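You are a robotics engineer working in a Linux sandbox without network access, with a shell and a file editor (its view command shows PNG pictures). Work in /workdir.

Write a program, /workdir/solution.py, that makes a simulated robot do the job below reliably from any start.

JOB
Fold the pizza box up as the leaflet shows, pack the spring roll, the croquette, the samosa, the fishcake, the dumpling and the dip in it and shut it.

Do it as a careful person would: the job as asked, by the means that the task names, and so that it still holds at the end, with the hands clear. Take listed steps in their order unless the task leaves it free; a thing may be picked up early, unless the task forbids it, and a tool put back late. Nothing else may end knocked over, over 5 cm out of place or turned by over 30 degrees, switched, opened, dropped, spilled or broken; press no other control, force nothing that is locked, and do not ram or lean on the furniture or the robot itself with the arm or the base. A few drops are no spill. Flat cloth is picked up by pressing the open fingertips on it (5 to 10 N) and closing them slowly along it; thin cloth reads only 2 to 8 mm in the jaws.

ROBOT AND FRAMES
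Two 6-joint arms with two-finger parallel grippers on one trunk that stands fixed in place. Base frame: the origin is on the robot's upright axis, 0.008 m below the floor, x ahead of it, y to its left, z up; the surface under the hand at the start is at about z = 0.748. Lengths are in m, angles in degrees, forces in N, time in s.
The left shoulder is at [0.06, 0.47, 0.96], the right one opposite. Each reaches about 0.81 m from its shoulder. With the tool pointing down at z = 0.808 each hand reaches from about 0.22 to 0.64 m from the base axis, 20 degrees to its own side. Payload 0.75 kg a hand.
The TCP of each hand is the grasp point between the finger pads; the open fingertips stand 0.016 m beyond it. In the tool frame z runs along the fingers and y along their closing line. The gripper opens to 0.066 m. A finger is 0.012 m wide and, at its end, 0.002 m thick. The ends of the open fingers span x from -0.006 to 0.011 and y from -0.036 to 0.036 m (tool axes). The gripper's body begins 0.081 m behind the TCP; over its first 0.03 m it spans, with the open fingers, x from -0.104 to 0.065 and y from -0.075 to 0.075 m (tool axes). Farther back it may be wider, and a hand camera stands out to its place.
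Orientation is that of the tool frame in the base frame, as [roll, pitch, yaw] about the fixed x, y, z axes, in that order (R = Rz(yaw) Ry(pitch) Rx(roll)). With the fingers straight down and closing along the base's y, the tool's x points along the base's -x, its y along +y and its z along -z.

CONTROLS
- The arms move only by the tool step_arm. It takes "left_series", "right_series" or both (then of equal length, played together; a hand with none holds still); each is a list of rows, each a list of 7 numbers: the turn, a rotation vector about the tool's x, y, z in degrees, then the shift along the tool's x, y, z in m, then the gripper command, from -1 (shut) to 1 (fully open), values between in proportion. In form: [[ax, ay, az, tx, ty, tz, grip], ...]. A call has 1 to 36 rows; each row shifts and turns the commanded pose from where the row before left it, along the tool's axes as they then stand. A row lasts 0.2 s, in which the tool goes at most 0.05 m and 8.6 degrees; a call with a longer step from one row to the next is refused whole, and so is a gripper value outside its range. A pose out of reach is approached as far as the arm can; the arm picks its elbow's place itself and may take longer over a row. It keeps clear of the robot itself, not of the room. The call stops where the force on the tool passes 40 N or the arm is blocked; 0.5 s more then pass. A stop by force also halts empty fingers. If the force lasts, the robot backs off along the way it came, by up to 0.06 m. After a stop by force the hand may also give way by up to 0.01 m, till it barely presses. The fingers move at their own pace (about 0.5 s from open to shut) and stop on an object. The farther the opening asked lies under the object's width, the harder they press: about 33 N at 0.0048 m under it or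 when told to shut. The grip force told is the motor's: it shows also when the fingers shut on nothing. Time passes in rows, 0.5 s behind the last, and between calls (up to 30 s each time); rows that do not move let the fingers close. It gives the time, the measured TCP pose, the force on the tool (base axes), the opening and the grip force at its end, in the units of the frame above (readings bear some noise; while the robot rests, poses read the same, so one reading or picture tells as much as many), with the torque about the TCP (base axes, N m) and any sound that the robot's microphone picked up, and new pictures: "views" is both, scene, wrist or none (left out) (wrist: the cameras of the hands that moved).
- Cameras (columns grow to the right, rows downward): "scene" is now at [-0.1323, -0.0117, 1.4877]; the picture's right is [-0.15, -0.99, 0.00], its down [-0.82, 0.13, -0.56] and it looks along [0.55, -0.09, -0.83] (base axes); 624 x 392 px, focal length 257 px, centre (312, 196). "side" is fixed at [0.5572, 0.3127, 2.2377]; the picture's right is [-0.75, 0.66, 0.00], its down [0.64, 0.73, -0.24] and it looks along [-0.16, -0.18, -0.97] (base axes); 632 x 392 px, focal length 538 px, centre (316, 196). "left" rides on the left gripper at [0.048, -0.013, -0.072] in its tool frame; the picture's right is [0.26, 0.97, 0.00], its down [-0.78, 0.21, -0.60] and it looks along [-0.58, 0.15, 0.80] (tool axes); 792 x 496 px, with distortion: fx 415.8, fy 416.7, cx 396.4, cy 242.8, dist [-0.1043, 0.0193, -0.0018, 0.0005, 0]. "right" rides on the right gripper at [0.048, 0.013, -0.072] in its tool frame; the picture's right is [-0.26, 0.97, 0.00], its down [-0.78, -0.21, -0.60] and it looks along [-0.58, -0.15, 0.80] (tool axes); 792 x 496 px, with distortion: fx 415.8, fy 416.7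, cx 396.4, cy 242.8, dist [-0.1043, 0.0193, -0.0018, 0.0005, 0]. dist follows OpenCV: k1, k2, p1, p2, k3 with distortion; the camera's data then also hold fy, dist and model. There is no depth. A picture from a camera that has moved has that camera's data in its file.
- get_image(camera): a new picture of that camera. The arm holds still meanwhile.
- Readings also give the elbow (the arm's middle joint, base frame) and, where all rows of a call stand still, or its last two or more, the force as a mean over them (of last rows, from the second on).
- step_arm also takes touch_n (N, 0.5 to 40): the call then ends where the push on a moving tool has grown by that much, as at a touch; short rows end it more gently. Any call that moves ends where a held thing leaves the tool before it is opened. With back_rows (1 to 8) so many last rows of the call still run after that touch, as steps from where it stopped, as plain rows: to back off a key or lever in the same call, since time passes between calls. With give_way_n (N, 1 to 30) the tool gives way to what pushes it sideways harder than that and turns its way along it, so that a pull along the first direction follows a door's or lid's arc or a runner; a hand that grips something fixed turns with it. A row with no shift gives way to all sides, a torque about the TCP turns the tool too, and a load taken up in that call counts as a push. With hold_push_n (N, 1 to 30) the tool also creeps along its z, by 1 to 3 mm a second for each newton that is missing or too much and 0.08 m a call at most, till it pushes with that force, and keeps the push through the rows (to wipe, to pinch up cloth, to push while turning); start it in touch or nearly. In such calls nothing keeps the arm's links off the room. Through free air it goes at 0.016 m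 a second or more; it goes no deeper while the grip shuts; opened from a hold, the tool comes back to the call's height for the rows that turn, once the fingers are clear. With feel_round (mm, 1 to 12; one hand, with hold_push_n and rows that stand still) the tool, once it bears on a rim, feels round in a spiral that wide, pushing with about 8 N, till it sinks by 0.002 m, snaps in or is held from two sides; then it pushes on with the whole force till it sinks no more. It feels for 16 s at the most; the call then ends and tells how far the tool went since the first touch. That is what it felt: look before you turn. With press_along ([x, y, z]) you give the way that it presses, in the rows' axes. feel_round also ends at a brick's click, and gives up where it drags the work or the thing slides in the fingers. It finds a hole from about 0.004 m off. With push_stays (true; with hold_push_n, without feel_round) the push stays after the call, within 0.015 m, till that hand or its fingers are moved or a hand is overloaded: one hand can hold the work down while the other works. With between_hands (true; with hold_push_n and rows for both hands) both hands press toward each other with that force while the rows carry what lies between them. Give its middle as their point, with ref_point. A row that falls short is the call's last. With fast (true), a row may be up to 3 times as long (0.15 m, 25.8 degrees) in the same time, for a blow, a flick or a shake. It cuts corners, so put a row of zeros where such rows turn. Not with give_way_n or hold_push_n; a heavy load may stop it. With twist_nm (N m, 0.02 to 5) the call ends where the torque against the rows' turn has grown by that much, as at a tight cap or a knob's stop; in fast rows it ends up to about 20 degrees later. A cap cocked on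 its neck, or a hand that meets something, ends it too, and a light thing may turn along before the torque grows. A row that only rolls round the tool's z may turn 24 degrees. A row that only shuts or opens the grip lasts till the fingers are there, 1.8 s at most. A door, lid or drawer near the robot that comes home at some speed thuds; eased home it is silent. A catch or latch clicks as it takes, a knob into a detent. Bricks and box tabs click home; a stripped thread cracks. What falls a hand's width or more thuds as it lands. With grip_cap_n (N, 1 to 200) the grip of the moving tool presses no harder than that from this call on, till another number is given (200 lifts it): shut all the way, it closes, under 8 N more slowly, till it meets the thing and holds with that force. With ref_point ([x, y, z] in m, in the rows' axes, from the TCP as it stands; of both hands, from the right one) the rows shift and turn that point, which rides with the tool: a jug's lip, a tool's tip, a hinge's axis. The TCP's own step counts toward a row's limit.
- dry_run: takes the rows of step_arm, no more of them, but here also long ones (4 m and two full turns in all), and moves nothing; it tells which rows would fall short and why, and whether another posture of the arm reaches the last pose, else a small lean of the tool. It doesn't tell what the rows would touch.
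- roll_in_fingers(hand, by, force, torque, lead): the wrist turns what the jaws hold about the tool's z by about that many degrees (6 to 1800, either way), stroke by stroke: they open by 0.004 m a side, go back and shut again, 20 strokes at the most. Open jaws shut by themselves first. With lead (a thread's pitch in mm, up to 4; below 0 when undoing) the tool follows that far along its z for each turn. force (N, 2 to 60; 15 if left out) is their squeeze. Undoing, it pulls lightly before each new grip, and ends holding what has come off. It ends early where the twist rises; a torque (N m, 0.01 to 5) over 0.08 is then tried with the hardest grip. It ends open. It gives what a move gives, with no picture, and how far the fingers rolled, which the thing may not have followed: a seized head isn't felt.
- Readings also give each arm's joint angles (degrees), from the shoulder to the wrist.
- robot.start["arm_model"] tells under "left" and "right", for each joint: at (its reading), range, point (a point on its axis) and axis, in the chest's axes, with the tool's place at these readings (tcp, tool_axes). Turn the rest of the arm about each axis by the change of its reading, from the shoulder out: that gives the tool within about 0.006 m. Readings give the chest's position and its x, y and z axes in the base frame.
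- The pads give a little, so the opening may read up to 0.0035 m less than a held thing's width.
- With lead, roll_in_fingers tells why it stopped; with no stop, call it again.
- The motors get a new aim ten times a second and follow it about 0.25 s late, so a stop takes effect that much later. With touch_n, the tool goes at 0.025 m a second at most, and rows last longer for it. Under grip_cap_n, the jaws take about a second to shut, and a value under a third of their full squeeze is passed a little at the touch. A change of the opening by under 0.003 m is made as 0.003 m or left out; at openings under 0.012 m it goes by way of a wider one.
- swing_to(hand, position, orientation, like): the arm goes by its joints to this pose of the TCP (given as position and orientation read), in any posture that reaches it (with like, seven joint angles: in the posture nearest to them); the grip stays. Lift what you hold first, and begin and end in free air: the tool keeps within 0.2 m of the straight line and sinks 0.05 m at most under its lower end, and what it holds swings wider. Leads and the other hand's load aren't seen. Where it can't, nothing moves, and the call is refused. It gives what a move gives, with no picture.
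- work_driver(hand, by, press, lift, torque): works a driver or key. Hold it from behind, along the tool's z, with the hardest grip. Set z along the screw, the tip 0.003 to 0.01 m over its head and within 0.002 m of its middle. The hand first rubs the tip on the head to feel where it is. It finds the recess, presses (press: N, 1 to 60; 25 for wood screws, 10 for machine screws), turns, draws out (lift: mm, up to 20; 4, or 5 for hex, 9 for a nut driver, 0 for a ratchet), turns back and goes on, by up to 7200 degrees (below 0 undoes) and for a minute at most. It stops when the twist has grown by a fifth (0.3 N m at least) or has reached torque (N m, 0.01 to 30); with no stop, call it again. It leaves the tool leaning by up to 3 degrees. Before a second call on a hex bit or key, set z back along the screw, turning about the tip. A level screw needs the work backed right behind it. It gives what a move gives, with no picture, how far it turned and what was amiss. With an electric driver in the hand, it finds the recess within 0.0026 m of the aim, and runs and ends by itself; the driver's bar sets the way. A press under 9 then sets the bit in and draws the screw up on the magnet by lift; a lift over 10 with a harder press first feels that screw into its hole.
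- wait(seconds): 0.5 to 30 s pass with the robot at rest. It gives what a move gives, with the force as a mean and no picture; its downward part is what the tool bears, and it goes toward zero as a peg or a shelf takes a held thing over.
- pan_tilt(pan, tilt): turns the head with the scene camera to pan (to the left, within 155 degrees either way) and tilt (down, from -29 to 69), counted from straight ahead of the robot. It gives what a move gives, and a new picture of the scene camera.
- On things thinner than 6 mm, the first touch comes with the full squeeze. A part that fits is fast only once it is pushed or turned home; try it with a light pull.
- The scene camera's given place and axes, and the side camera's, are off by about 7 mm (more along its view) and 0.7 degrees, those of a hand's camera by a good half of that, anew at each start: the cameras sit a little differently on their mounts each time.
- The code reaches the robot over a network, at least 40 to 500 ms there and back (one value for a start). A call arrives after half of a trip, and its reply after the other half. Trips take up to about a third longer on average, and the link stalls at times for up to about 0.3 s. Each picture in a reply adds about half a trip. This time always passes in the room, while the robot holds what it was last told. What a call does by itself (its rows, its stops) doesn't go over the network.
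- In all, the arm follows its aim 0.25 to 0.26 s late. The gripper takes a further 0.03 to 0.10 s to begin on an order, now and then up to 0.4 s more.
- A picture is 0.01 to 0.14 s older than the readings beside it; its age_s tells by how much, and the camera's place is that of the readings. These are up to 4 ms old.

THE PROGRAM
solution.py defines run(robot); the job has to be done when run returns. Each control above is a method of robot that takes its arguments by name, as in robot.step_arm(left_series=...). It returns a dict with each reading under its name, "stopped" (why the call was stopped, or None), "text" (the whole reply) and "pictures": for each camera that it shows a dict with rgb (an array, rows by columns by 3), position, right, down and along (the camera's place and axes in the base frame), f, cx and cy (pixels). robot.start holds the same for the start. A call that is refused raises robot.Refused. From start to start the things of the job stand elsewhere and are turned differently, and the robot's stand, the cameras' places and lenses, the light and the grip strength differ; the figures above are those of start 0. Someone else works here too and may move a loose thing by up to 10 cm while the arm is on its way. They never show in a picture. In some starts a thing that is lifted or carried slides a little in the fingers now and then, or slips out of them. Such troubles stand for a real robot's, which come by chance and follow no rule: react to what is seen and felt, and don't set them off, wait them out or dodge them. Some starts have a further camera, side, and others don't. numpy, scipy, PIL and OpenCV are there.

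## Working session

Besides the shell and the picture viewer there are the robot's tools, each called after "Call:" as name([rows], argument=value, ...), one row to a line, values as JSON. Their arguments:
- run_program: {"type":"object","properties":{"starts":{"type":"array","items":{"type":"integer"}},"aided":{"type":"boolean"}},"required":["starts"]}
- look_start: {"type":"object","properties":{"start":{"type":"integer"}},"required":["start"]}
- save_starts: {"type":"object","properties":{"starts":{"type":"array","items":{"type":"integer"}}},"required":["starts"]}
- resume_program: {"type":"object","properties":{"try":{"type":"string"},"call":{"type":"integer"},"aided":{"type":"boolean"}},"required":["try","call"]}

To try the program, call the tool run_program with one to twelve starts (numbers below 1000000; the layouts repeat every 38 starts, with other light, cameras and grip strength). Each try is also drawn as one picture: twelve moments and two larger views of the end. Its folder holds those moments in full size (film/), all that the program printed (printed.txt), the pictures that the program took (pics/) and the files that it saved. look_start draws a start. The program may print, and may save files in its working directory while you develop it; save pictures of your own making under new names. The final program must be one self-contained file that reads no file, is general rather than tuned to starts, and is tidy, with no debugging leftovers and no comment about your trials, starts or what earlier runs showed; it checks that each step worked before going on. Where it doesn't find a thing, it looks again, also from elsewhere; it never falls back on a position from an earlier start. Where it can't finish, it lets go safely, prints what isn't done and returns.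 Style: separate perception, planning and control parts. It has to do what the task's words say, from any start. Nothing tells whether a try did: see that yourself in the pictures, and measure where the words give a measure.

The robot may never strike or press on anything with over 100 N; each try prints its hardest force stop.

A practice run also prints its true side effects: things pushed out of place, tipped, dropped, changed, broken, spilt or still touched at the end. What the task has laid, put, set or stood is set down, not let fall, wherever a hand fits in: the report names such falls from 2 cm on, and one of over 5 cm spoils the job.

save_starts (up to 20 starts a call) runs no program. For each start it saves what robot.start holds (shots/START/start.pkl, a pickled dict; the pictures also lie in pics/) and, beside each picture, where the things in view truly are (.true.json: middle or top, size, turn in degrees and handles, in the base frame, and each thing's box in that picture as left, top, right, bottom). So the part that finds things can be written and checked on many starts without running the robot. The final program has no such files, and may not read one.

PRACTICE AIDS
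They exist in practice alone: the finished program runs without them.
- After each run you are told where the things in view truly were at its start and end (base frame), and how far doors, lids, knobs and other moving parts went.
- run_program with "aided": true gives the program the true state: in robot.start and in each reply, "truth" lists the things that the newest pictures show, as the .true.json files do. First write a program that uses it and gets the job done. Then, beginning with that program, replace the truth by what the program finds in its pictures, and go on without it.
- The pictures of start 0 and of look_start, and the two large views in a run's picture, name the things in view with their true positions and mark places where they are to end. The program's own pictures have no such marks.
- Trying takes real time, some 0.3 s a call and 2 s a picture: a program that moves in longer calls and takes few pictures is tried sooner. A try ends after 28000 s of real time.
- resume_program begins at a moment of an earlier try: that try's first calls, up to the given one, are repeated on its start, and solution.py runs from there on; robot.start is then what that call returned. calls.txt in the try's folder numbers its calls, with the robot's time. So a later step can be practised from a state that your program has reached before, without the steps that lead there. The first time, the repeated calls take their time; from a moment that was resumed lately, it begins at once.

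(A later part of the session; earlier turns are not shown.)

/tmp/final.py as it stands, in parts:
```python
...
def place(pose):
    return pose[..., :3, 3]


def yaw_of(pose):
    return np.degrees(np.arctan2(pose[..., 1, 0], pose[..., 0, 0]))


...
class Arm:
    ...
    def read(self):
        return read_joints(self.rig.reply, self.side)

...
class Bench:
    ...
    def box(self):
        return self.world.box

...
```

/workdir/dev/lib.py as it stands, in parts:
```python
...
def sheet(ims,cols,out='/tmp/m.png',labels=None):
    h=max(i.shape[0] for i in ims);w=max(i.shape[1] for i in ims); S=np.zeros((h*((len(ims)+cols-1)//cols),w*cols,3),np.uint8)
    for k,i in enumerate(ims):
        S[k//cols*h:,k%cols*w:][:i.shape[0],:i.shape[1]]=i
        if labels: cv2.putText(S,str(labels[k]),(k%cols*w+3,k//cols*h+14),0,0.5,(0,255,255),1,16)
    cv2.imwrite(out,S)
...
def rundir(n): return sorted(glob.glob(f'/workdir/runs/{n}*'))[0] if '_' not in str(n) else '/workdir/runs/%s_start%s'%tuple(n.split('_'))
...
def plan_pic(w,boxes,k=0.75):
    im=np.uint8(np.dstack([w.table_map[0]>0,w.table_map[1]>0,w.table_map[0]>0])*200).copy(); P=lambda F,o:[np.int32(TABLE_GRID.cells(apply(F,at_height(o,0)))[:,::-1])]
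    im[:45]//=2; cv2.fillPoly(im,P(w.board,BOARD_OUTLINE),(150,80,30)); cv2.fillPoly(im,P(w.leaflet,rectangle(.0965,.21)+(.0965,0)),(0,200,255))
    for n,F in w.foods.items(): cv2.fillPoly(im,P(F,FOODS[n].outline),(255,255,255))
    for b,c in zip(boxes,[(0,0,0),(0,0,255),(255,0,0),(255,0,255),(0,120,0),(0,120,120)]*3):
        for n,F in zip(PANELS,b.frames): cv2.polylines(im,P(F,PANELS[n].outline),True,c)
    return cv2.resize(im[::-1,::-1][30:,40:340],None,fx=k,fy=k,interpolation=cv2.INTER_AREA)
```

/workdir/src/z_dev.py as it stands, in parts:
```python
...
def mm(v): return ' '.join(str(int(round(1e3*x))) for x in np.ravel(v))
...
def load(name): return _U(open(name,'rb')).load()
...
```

View /tmp/m.png

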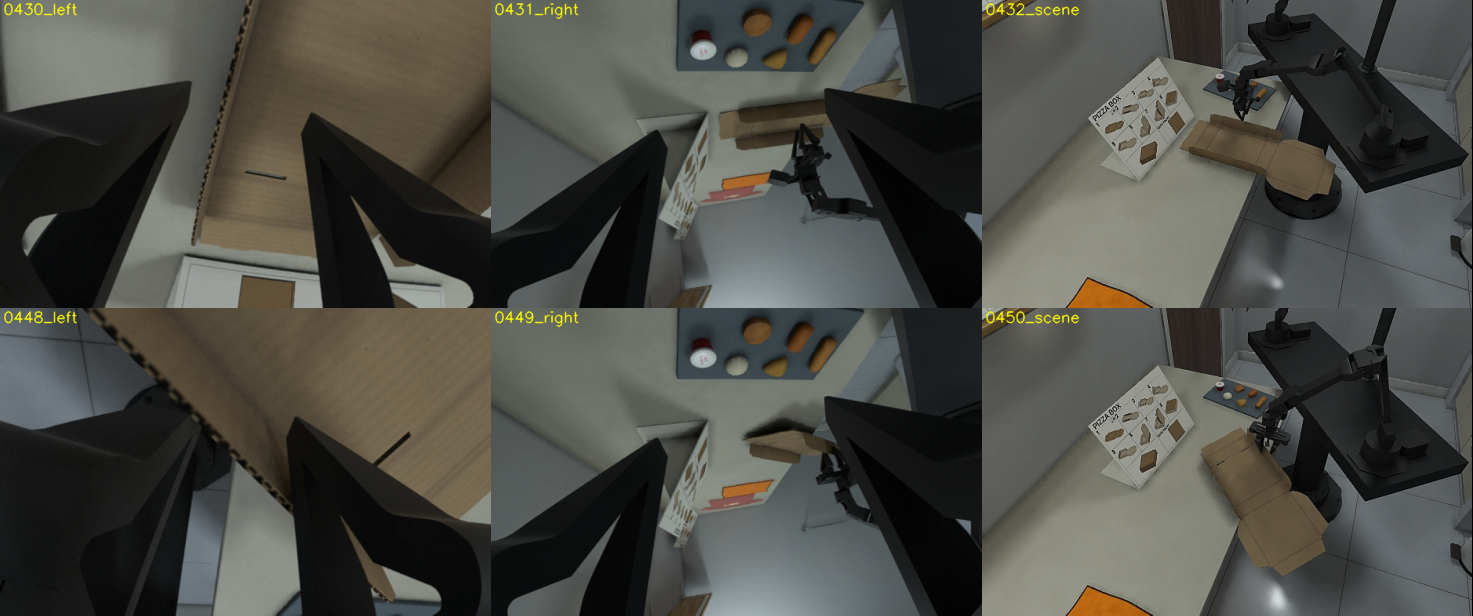

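```bash
cd /workdir && rm -f /tmp/m.png; python - <<'E'
import cv2,numpy as np
a=[cv2.imread(f) for f in ['runs/107_start281/c0432_scene.jpg','runs/107_start281/c0450_scene.jpg','runs/107_start81/c0459_scene.jpg','runs/107_start81/c0473_scene.jpg']]
c=[cv2.resize(i[100:380,180:520],None,fx=2.2,fy=2.2,interpolation=cv2.INTER_CUBIC) for i in a]
cv2.imwrite('/tmp/m.png',np.vstack([np.hstack(c[:2]),np.hstack(c[2:])]))
E
cat dev/lib.py; cat src/e_arm.py
```

```text
import pickle,json,glob,sys,time,os
for f in sorted(glob.glob('/workdir/src/[a-y]_*.py')): exec(compile(open(f).read(),f,'exec'))
np.set_printoptions(precision=3,suppress=True,linewidth=200)
def things(s):
    T={}
    for f in glob.glob(f'/workdir/shots/{s}/pics/*.true.json'):
        for t in json.load(open(f))['things']: T[t['name']]=t
    return T
def overlay(view,world,eye=None,names=PARTS,scale=1.0):
    eye=view.eye if eye is None else eye; im=np.clip(view.colour[...,::-1]*view.calibration.gains[view.camera][::-1]*190,0,255).astype(np.uint8).copy(); im[view.hidden,0]=110
    e=match_edges(view,eye,world,names,0.002,3); uv=view.project(moved(part_frames(world)[e.parts],e.points),eye); im=cv2.resize(im,None,fx=scale,fy=scale,interpolation=cv2.INTER_AREA)
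    for p,w in zip((uv+0.5)*scale-0.5,e.weights): cv2.circle(im,np.int32(p*16).tolist(),20,(0,0,255) if w==0 else (0,255,0) if w==1 else (255,255,0),-1,16,4)
    return im
def sheet(ims,cols,out='/tmp/m.png',labels=None):
    h=max(i.shape[0] for i in ims);w=max(i.shape[1] for i in ims); S=np.zeros((h*((len(ims)+cols-1)//cols),w*cols,3),np.uint8)
    for k,i in enumerate(ims):
        S[k//cols*h:,k%cols*w:][:i.shape[0],:i.shape[1]]=i
        if labels: cv2.putText(S,str(labels[k]),(k%cols*w+3,k//cols*h+14),0,0.5,(0,255,255),1,16)
    cv2.imwrite(out,S)
exec(compile(open('/workdir/src/z_dev.py').read(),'/workdir/src/z_dev.py','exec'))
def rundir(n): return sorted(glob.glob(f'/workdir/runs/{n}*'))[0] if '_' not in str(n) else '/workdir/runs/%s_start%s'%tuple(n.split('_'))
def revive(d,l,cal):
    v=View.__new__(View); v.camera=l['camera']; v.calibration=cal; v.picture=l['picture']|{'rgb':cv2.imread(d+'/'+l['picture']['file'])[...,::-1]}; v.joints=l['joints']; v.gaps=l['gaps']; v.hidden=v.robot_mask()
    colour=cv2.GaussianBlur(v.picture["rgb"].astype(np.float32),(0,0),1.0)+3; v.colour=colour/np.percentile(colour[...,0][~v.hidden],80); return v
def offline_world(s):
    f,b,l,m,foods=pickle.load(open('/workdir/dev/worlds.pkl','rb'))[s]; w=World(Box(f),b,l); w.table_map=m; w.foods=foods; return w
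def plan_pic(w,boxes,k=0.75):
    im=np.uint8(np.dstack([w.table_map[0]>0,w.table_map[1]>0,w.table_map[0]>0])*200).copy(); P=lambda F,o:[np.int32(TABLE_GRID.cells(apply(F,at_height(o,0)))[:,::-1])]
    im[:45]//=2; cv2.fillPoly(im,P(w.board,BOARD_OUTLINE),(150,80,30)); cv2.fillPoly(im,P(w.leaflet,rectangle(.0965,.21)+(.0965,0)),(0,200,255))
    for n,F in w.foods.items(): cv2.fillPoly(im,P(F,FOODS[n].outline),(255,255,255))
    for b,c in zip(boxes,[(0,0,0),(0,0,255),(255,0,0),(255,0,255),(0,120,0),(0,120,120)]*3):
        for n,F in zip(PANELS,b.frames): cv2.polylines(im,P(F,PANELS[n].outline),True,c)
    return cv2.resize(im[::-1,::-1][30:,40:340],None,fx=k,fy=k,interpolation=cv2.INTER_AREA)
# ===========================================================================
# Control: the arms
# ===========================================================================

JOINT_STIFFNESS = np.array([80, 220, 200, 80, 100, 20])  # N m a radian
MOST_ROWS = 36
MOST_TRIM = 3  # degrees
FULL_SQUEEZE = 200  # as a cap, this leaves the jaws all their strength
EMPTY_GAP = 0.0008  # jaws that read less than this hold nothing


class Rig:
    """The robot's arms and cameras, and its newest readings."""

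    def __init__(self, robot):
        self.robot, self.reply, self.calibration = robot, robot.start, Calibration()
        self.arms = {side: Arm(self, side) for side in HANDS}
        self.clicks = 0

    def call(self, control, **arguments):
        try:
            reply = getattr(self.robot, control)(**arguments)
        except self.robot.Refused as refusal:
            raise Setback(f"the robot refused {control}: {refusal}") from refusal
        self.clicks += reply.get("heard", "").count("click")
        return reply

    def wait(self, seconds):
        self.reply = self.call("wait", seconds=seconds)

    def views(self, cameras):
        self.wait(0.5)
        return [View(self.reply | self.call("get_image", camera=camera), camera, self.calibration) for camera in cameras]


class Arm:
    """Moves the true fingertips of one soft arm, allowing for sag, friction and wanted forces."""

    def __init__(self, rig, side):
        self.rig, self.side = rig, side
        self.trim = np.zeros(6)  # what is left of the following error, learnt on the way
        self.heading = np.zeros(6)  # the way each joint last turned, from -1 to 1
        self.force, self.finger = np.zeros(3), 0
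        self.gap_asked = FULL_GAP
        self.carrying = False  # whether it matters if a thing leaves the jaws
        self.stops = 0
        self.goal = self.read()  # joint angles as they should read
        self.command = forward(side, self.goal + self.give(self.goal)[0]) @ inverse(TIP)
        if np.linalg.norm(step_of(DOWN @ self.command)[:3]) < 3:
            self.command[:3, :3] = DOWN[:3, :3]

    def read(self):
        return read_joints(self.rig.reply, self.side)

    @property
    def offsets(self):
        return self.rig.calibration.offsets[self.side]

    @property
    def joints(self):
        return self.goal + self.offsets

    @property
    def aim(self):
        return forward(self.side, self.joints)

    @property
    def hand(self):
        return forward(self.side, self.read() + self.offsets)

    @property
    def gap(self):
        return self.rig.reply[f"{self.side}_finger_gap"]

    @property
    def balls(self):
        return arm_balls(self.side, self.joints, self.gap)

    def fingertip(self, finger):
        return place(self.hand @ shift(y=finger * self.gap / 2))

    def finger_toward(self, direction):
        return np.sign(self.aim[:3, 1] @ direction)

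    def give(self, q):
        """Lead that each joint needs against the arm's weight, and against its friction."""
        elbow, wrist, hand = arm_chain(self.side, q)
        load = (8.7 * elbow + 8.9 * wrist + 2.9 * place(hand) - 20.5 * SHOULDER[self.side]) @ turn(Z, q[0])[:3, 0]
        return np.array([0, 0.4 - 0.24 * load, -0.3, 0, 0, 0]), np.array([0.33, 0.11 * abs(load), 0.42, 0.05, 0.07, 0.3])

    def rows_to(self, q):
        """Rows that bring the read joint angles to q while the fingertips exert the present force."""
        self.heading = np.clip(self.heading + (q - self.goal) / 0.25, -1, 1)
        self.goal = q
        sag, friction = self.give(q)
        lead = friction * self.heading
        if self.force.any():
            points = place(forward(self.side, q + np.eye(7, 6) / 100) @ shift(y=self.finger * self.gap / 2))
            push = np.degrees((points[:6] - points[6]) @ self.force / np.radians(0.01) / JOINT_STIFFNESS)
            lead = push + np.where(lead * push < 0, lead * np.exp(-(push / friction) ** 2), lead)
        rows, ahead = [], np.minimum(q + sag + lead + self.trim, JOINT_STOPS)
        for pose in between(self.command, forward(self.side, ahead) @ inverse(TIP), 0.049, 8.5):
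            rows.append([*step_of(inverse(self.command) @ pose).tolist(), 2 * self.gap_asked / FULL_GAP - 1])
            self.command = pose
        return rows

    def follow(self, path, gap=None, squeeze=None, push=None, finger=None):
        """Goes through true joint angles.

        The jaws go to the gap with the squeeze (N) at most. The push (N, base axes) is built up on the way,
        at the finger on that side of the tool's y axis or, with 0, at both. What is left out stays as it was.
        """
        self.gap_asked = self.gap_asked if gap is None else float(np.clip(gap, 0, FULL_GAP))
        self.finger = self.finger if finger is None else finger
        options = {} if squeeze is None else {"grip_cap_n": float(squeeze)}
        steps = list(zip(path, np.linspace(self.force, self.force if push is None else push, len(path) + 1)[1:]))
        while steps:
            rows, sources, start = [], [], self.command
            for i, (q, self.force) in enumerate(steps):
                rows += self.rows_to(q - self.offsets)
                sources += [i] * (len(rows) - len(sources))
                if len(rows) > MOST_ROWS - 4:
                    break
            self.rig.reply = reply = self.rig.call("step_arm", **{f"{self.side}_series": rows}, **options)
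            trouble = reply["stopped"]
            if not trouble:
                steps = steps[sources[self.rows_run(start, rows) - 1] + 1:]
                continue
            self.take_stock()
            if self.carrying or "left the tool" not in trouble:
                self.force, self.stops = np.zeros(3), self.stops + 1
                raise Setback(f"the {self.side} arm was {trouble}")
            steps = steps[sources[min(int(re.search(r"row (\d+)", trouble)[1]), len(rows)) - 1]:]
        if not is_near(self.hand, self.aim, 0.03, 12): dbg('far lag',mm(self.lag),step_of(inverse(self.hand)@self.aim)[:3].round()) #DBG
        if not is_near(self.hand, self.aim, 0.06, 25):
            self.take_stock()
            raise Setback(f"the {self.side} hand fell far short of its aim")

    def rows_run(self, start, rows):
        """How many rows were run: one that falls short is its call's last, and the command stays where it got to."""
        note = self.rig.reply.get(f"{self.side} hand out of reach, approached as far as the arm can", "")
        shortfall = re.search(r"row (\d+):.*? short by ([\d.]+) m and ([\d.]+) degrees", note)
        if not shortfall:
            return len(rows)
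        *whole, last = np.array(rows)[:int(shortfall[1]), :6]
        length = np.linalg.norm(last[3:]) + np.linalg.norm(last[:3]) / 1000
        missing = float(shortfall[2]) + float(shortfall[3]) / 1000
        self.command = reduce(np.matmul, map(step_pose, [*whole, last * max(1 - missing / (length + 1e-9), 0)]), start)
        return len(whole) + 1

    def take_stock(self):
        """At a stop the robot commands the pose that it measures, from which the shoulder then sags."""
        self.goal = self.read()
        self.command = forward(self.side, self.goal + self.give(self.goal)[0] * (0, 0.68, 0, 0, 0, 0)) @ inverse(TIP)
        self.trim = np.zeros(6)

    def take_bearings(self):
        """Learns the following error in free air. One that is too large for sag means that a command was cut short."""
        self.trim += self.goal - self.read()
        if abs(self.trim).max() > MOST_TRIM:
            sag, friction = self.give(self.read())
            self.command = forward(self.side, self.read() + sag + friction * self.heading) @ inverse(TIP)
            self.trim = np.zeros(6)

    def move(self, *poses, metres=0.02, degrees=5, **options):
        """Goes straight from pose to pose, by at most the given metres and degrees a row."""
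        steps = [step for pair in zip((self.aim, *poses), poses) for step in between(*pair, metres, degrees)]
        path = joints_for(self.side, np.array(steps))
        if joint_margin(path - self.offsets).min() < -4 or abs(np.diff([self.joints, *path], axis=0)).max() > 180:
            raise Setback(f"a pose is out of the {self.side} arm's reach")
        self.follow(path, **options)

    def back_off(self, distance, **options):
        self.move(self.aim @ shift(z=-distance), **options)

    def stay(self, rows=3, **options):
        self.follow([self.joints] * rows, **options)

    @property
    def lag(self):
        return np.linalg.norm(place(self.hand) - place(self.aim))

    def is_held_up(self, by):
        return place(self.hand)[2] > place(self.aim)[2] + by

    @property
    def bearing(self):
        """With how many newtons the hand seems to rest on something."""
        return self.rig.reply[f"{self.side}_wrist_force"][2]

    def ease_off(self, bearing):
        for _ in range(5):
            if self.bearing > bearing:
                self.move(shift(z=0.001) @ self.aim)

    def settle(self, within=0.0015, bearing=25):
        """Takes up the following error, unless the hand turns out to rest on something."""
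        trim, first_lag = self.trim, self.lag
        for _ in range(4):
            if self.lag < within or self.bearing > bearing:
                break
            lag = self.goal - self.read()
            self.trim = np.clip(self.trim + lag * [0.8, 0.8, 0.8, 0.5, 0.5, 0.5], -MOST_TRIM, MOST_TRIM)
            self.heading = np.clip(self.heading + lag / 0.15, -1, 1)
            self.stay(1)
        if self.lag > max(0.75 * first_lag, within, 0.003):
            dbg('blocked settle',mm(first_lag),mm(self.lag)) #DBG
            self.trim = trim

    def press(self, push, finger=0):
        """Builds up a push on what the fingertips touch, at the depth where they are found to bear."""
        self.stay(push=0.4 * push, finger=finger)
        short = (self.fingertip(finger) - place(self.aim @ shift(y=finger * self.gap / 2))) @ unit(push)
        self.move(*[shift(*short * unit(push)) @ self.aim] * 3, push=push)
        missing = (push + self.rig.reply[f"{self.side}_wrist_force"]) @ unit(push)
        if missing > 3:
            self.stay(push=push + missing * unit(push))

    def shut(self, squeeze):
        """Closes the jaws till they come to rest."""
        for _ in range(6):
            before = self.gap
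            self.stay(4, gap=0, squeeze=squeeze)
            if self.gap < CARD or self.gap > before - 0.0005:
                return

    def grip_card(self):
        self.shut(FULL_SQUEEZE)
        if not EMPTY_GAP < self.gap < 0.012:
            raise Setback(f"the {self.side} hand missed the card")

    def let_go(self, gap):
        """Stops pushing before the jaws open, so that the fingers neither jump nor drag."""
        if self.force.any():
            self.move(*[shift(z=0.003) @ self.aim] * 2, push=0)
        self.stay(gap=gap)
```

View /tmp/m.png

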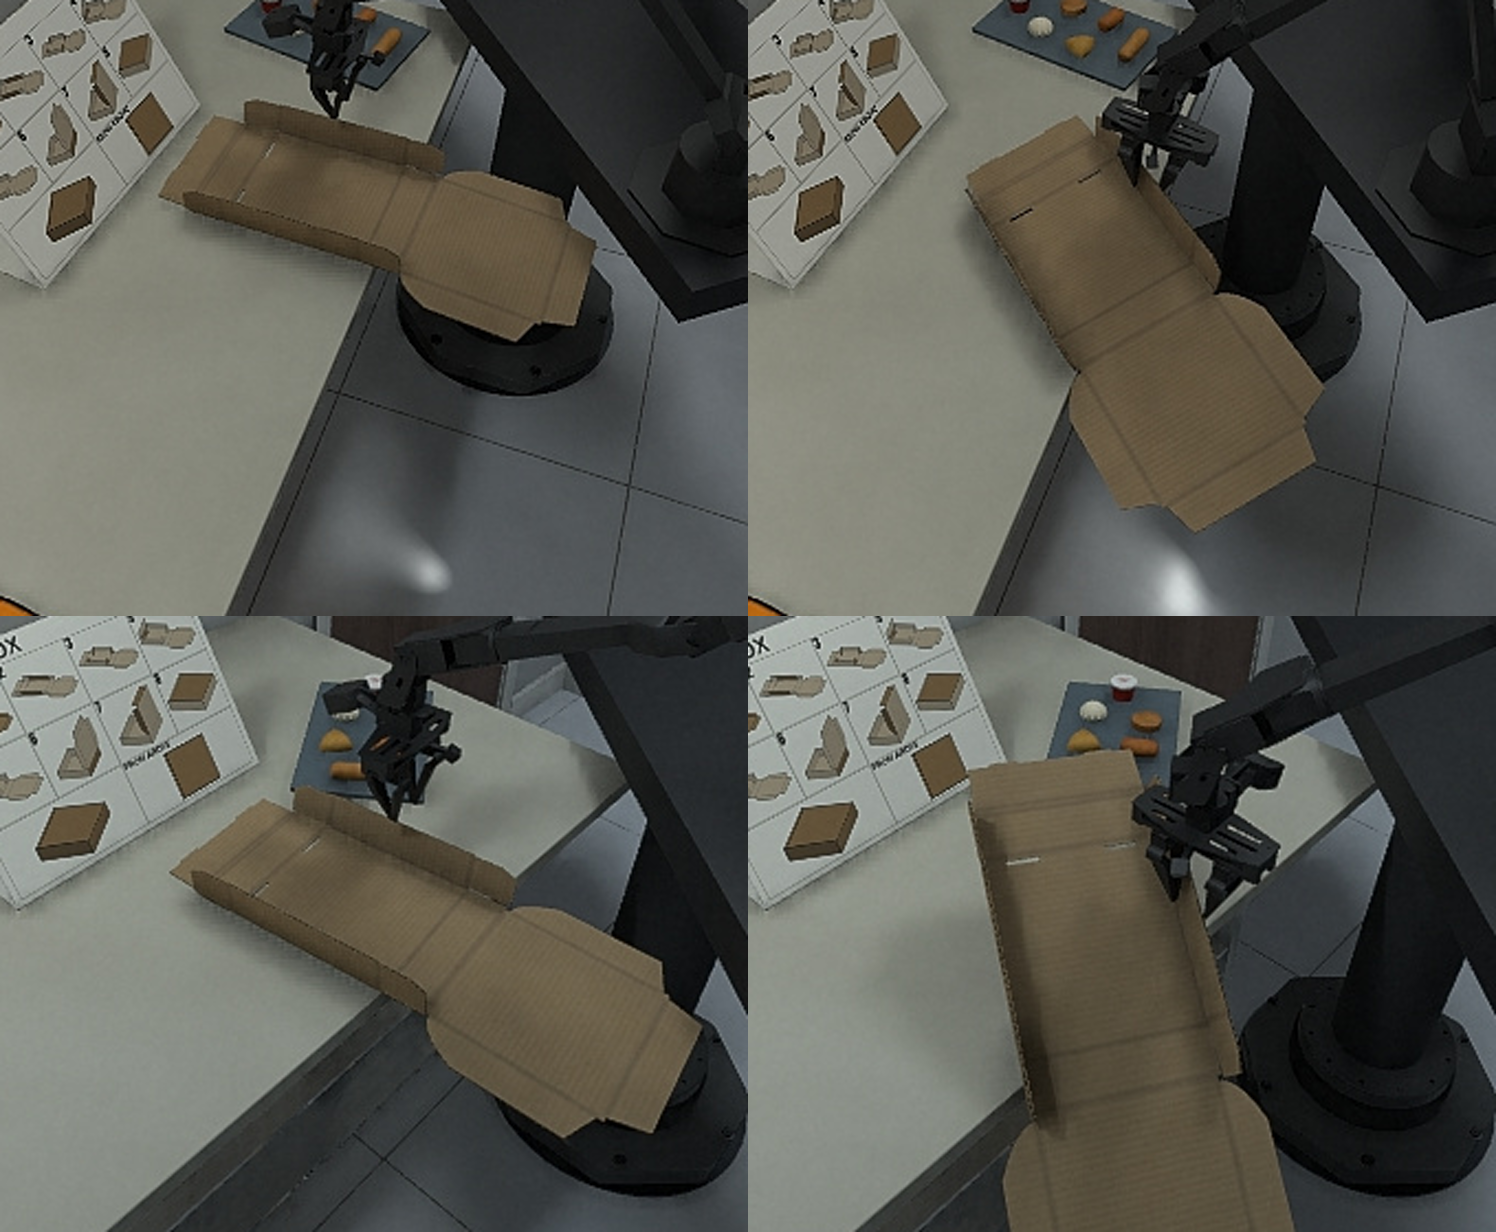

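```bash
cd /workdir && rm -f /tmp/m.png; cat > /tmp/pp.py <<'E'
exec(open('/workdir/dev/lib.py').read())
ims=[];labs=[]
for s in sys.argv[1:]:
    d=rundir(s); bs=[]
    for k in (0,2,3,4,8):
        if os.path.exists(d+'/ck_%d.pkl'%k): bs.append(load(d+'/ck_%d.pkl'%k)[1])
    w=bs[-1].world
    im=plan_pic(w,[b.world.box for b in bs],1.0)
    ims.append(im); labs.append(s)
    print(s,[ (np.round(place(b.world.box.frame)[:2]*100).astype(int).tolist(),round(yaw_of(b.world.box.frame))) for b in bs], 'board',mm(place(w.board)),'home',mm(place(w.board_home)))
sheet(ims,4,labels=labs)
E
python /tmp/pp.py 107_91 107_167 107_205 107_243 107_281 107_395 107_15 107_81 107_271 107_96 107_210 107_3896; cat dev/why.py dev/why2.py
```

```text
107_91 [([62, 28], -24), ([49, 11], 49), ([50, 19], 8)] board 364 -160 732 home 419 -111 732
107_167 [([63, 28], -24), ([52, 18], 49), ([51, 23], -9), ([51, 19], -38), ([44, 13], -16)] board 360 -160 737 home 420 -111 737
107_205 [([62, 28], -24), ([55, 21], 51), ([53, 24], -1), ([50, 20], -39), ([45, 14], -16)] board 376 -148 745 home 419 -111 745
107_243 [([63, 28], -24), ([52, 16], 50), ([53, 24], 0), ([51, 25], -55), ([44, 14], -15)] board 420 -152 732 home 420 -111 732
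107_281 [([63, 28], -24), ([53, 21], 49)] board 384 -152 740 home 420 -111 740
107_395 [([62, 28], -24), ([54, 21], 51), ([51, 23], -8), ([50, 18], -38), ([45, 12], -15)] board 364 -156 742 home 419 -111 742
107_15 [([56, 20], -24), ([49, 13], 41), ([53, 22], -1), ([51, 19], -40), ([46, 10], -17)] board 355 -189 730 home 355 -189 730
107_81 [([64, 30], -58), ([57, 26], 53)] board 524 -100 730 home 477 -104 730
107_271 [([64, 30], -58), ([57, 26], 48)] board 520 -104 746 home 477 -104 746
107_96 [([40, 36], -12), ([32, 36], -4), ([37, 32], -13), ([34, 29], -16), ([31, 20], -8)] board 472 -88 744 home 447 -67 744
107_210 [([40, 36], -12), ([35, 37], 1), ([37, 32], -13), ([34, 29], -16), ([33, 20], -8)] board 472 -92 746 home 448 -68 746
107_3896 [([45, 31], -12), ([37, 30], -10), ([37, 30], -11), ([39, 30], -6), ([35, 18], 4)] board 502 -114 744 home 502 -114 744
exec(open('/workdir/dev/lib.py').read())
d=rundir(sys.argv[1]); n,b=load(d+'/ck_end.pkl'); w=b.world; P=Planner(w,b.rig.calibration); task=eval(sys.argv[2])
now=w.box.frame; print('now',mm(place(now)),yaw_of(now),'room',P.box_room(now[None]))
for ways in moving_ways(w.box): print('ways',len(ways),P.rate([(x,) for x in ways],now[None]).max())
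x,y,yaw=np.reshape(np.meshgrid(np.arange(0.25,0.6,0.00625),np.arange(-0.1,0.5,0.0125),np.arange(-48,49,4)),(3,-1)); F=flat_pose(x,y,now[2,3],yaw)
room=np.concatenate([P.box_room(F[i:i+1000]) for i in range(0,len(F),1000)]); ok=room>-0.012; F=F[ok]; room=room[ok]; print(ok.sum(),(room>0).sum())
m=P.rate(task,F).max(0)
for lim in 0,-0.004,-0.008,-0.012:
    i=np.where(room>lim,m,-9).argsort()[::-1][:3]
    print(lim,*['[%s y%d m%.2f r%.1f]'%(mm(place(F[j])[:2]),round(yaw_of(F[j])),m[j],room[j]*1e3) for j in i])
exec(open('/workdir/dev/lib.py').read())
def explain(P,task,F):
    for way in dict.fromkeys(w for o in task for w in o):
        poses=F@way.keys; q=joints_for(way.side,poses); qq=q-P.calibration.offsets[way.side]; m=np.minimum(qq-JOINT_LOW,JOINT_HIGH-qq); k,j=np.unravel_index(m.argmin(),m.shape)
        if m.min()<-8: continue
        balls=arm_balls(way.side,q,way.gap); s='%s%s j%d@%d=%.1f'%(way.side[0],[short(a) if isinstance(a,str) else a for a in way.pose.args],j+1,k,m.min()/10)
        for nm,solid,mg,n in [('leaf',LEAFLET.at(P.world.leaflet),0.015,99),('board',BOARD.at(P.world.board),0.004,99)]+[('body%d'%i,b,0.016,len(BALL_RADII)-6) for i,b in enumerate(ROBOT_BODY)]+[(f[:3],FOOD_SOLIDS[f].at(G),0.006,99) for f,G in P.world.foods.items()]:
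            c=(solid.distance(balls)-BALL_RADII-mg)[:,:n]; k,i=np.unravel_index(c.argmin(),c.shape)
            if c.min()<0.008: s+=' %s@%d.%d=%.2f'%(nm,k,i,c.min()/0.02)
        if len(way.footing): s+=' foot %.2f'%((P.on_map(0,apply(F,way.footing)).min()-0.006)/0.02)
        if len(way.sweep): s+=' sweep %.2f'%((P.card_room(apply(F,way.sweep))-0.004)/0.015)
        if way.shove: s+=' shove %.2f'%P.shove_ease(way.shove,F[None])[0]
        print('  ',s)
if __name__=='__main__':
    d=rundir(sys.argv[1]); n,b=load(d+'/ck_end.pkl'); w=b.world; P=Planner(w,b.rig.calibration); task=eval(sys.argv[2])
    for a in sys.argv[3:]:
        x,y,yaw=eval(a); F=flat_pose(x,y,w.box.frame[2,3],yaw); print(a,'room %.1f'%(P.box_room(F[None])[0]*1e3),'merit %.2f'%P.rate(task,F[None]).max()); explain(P,task,F)
```

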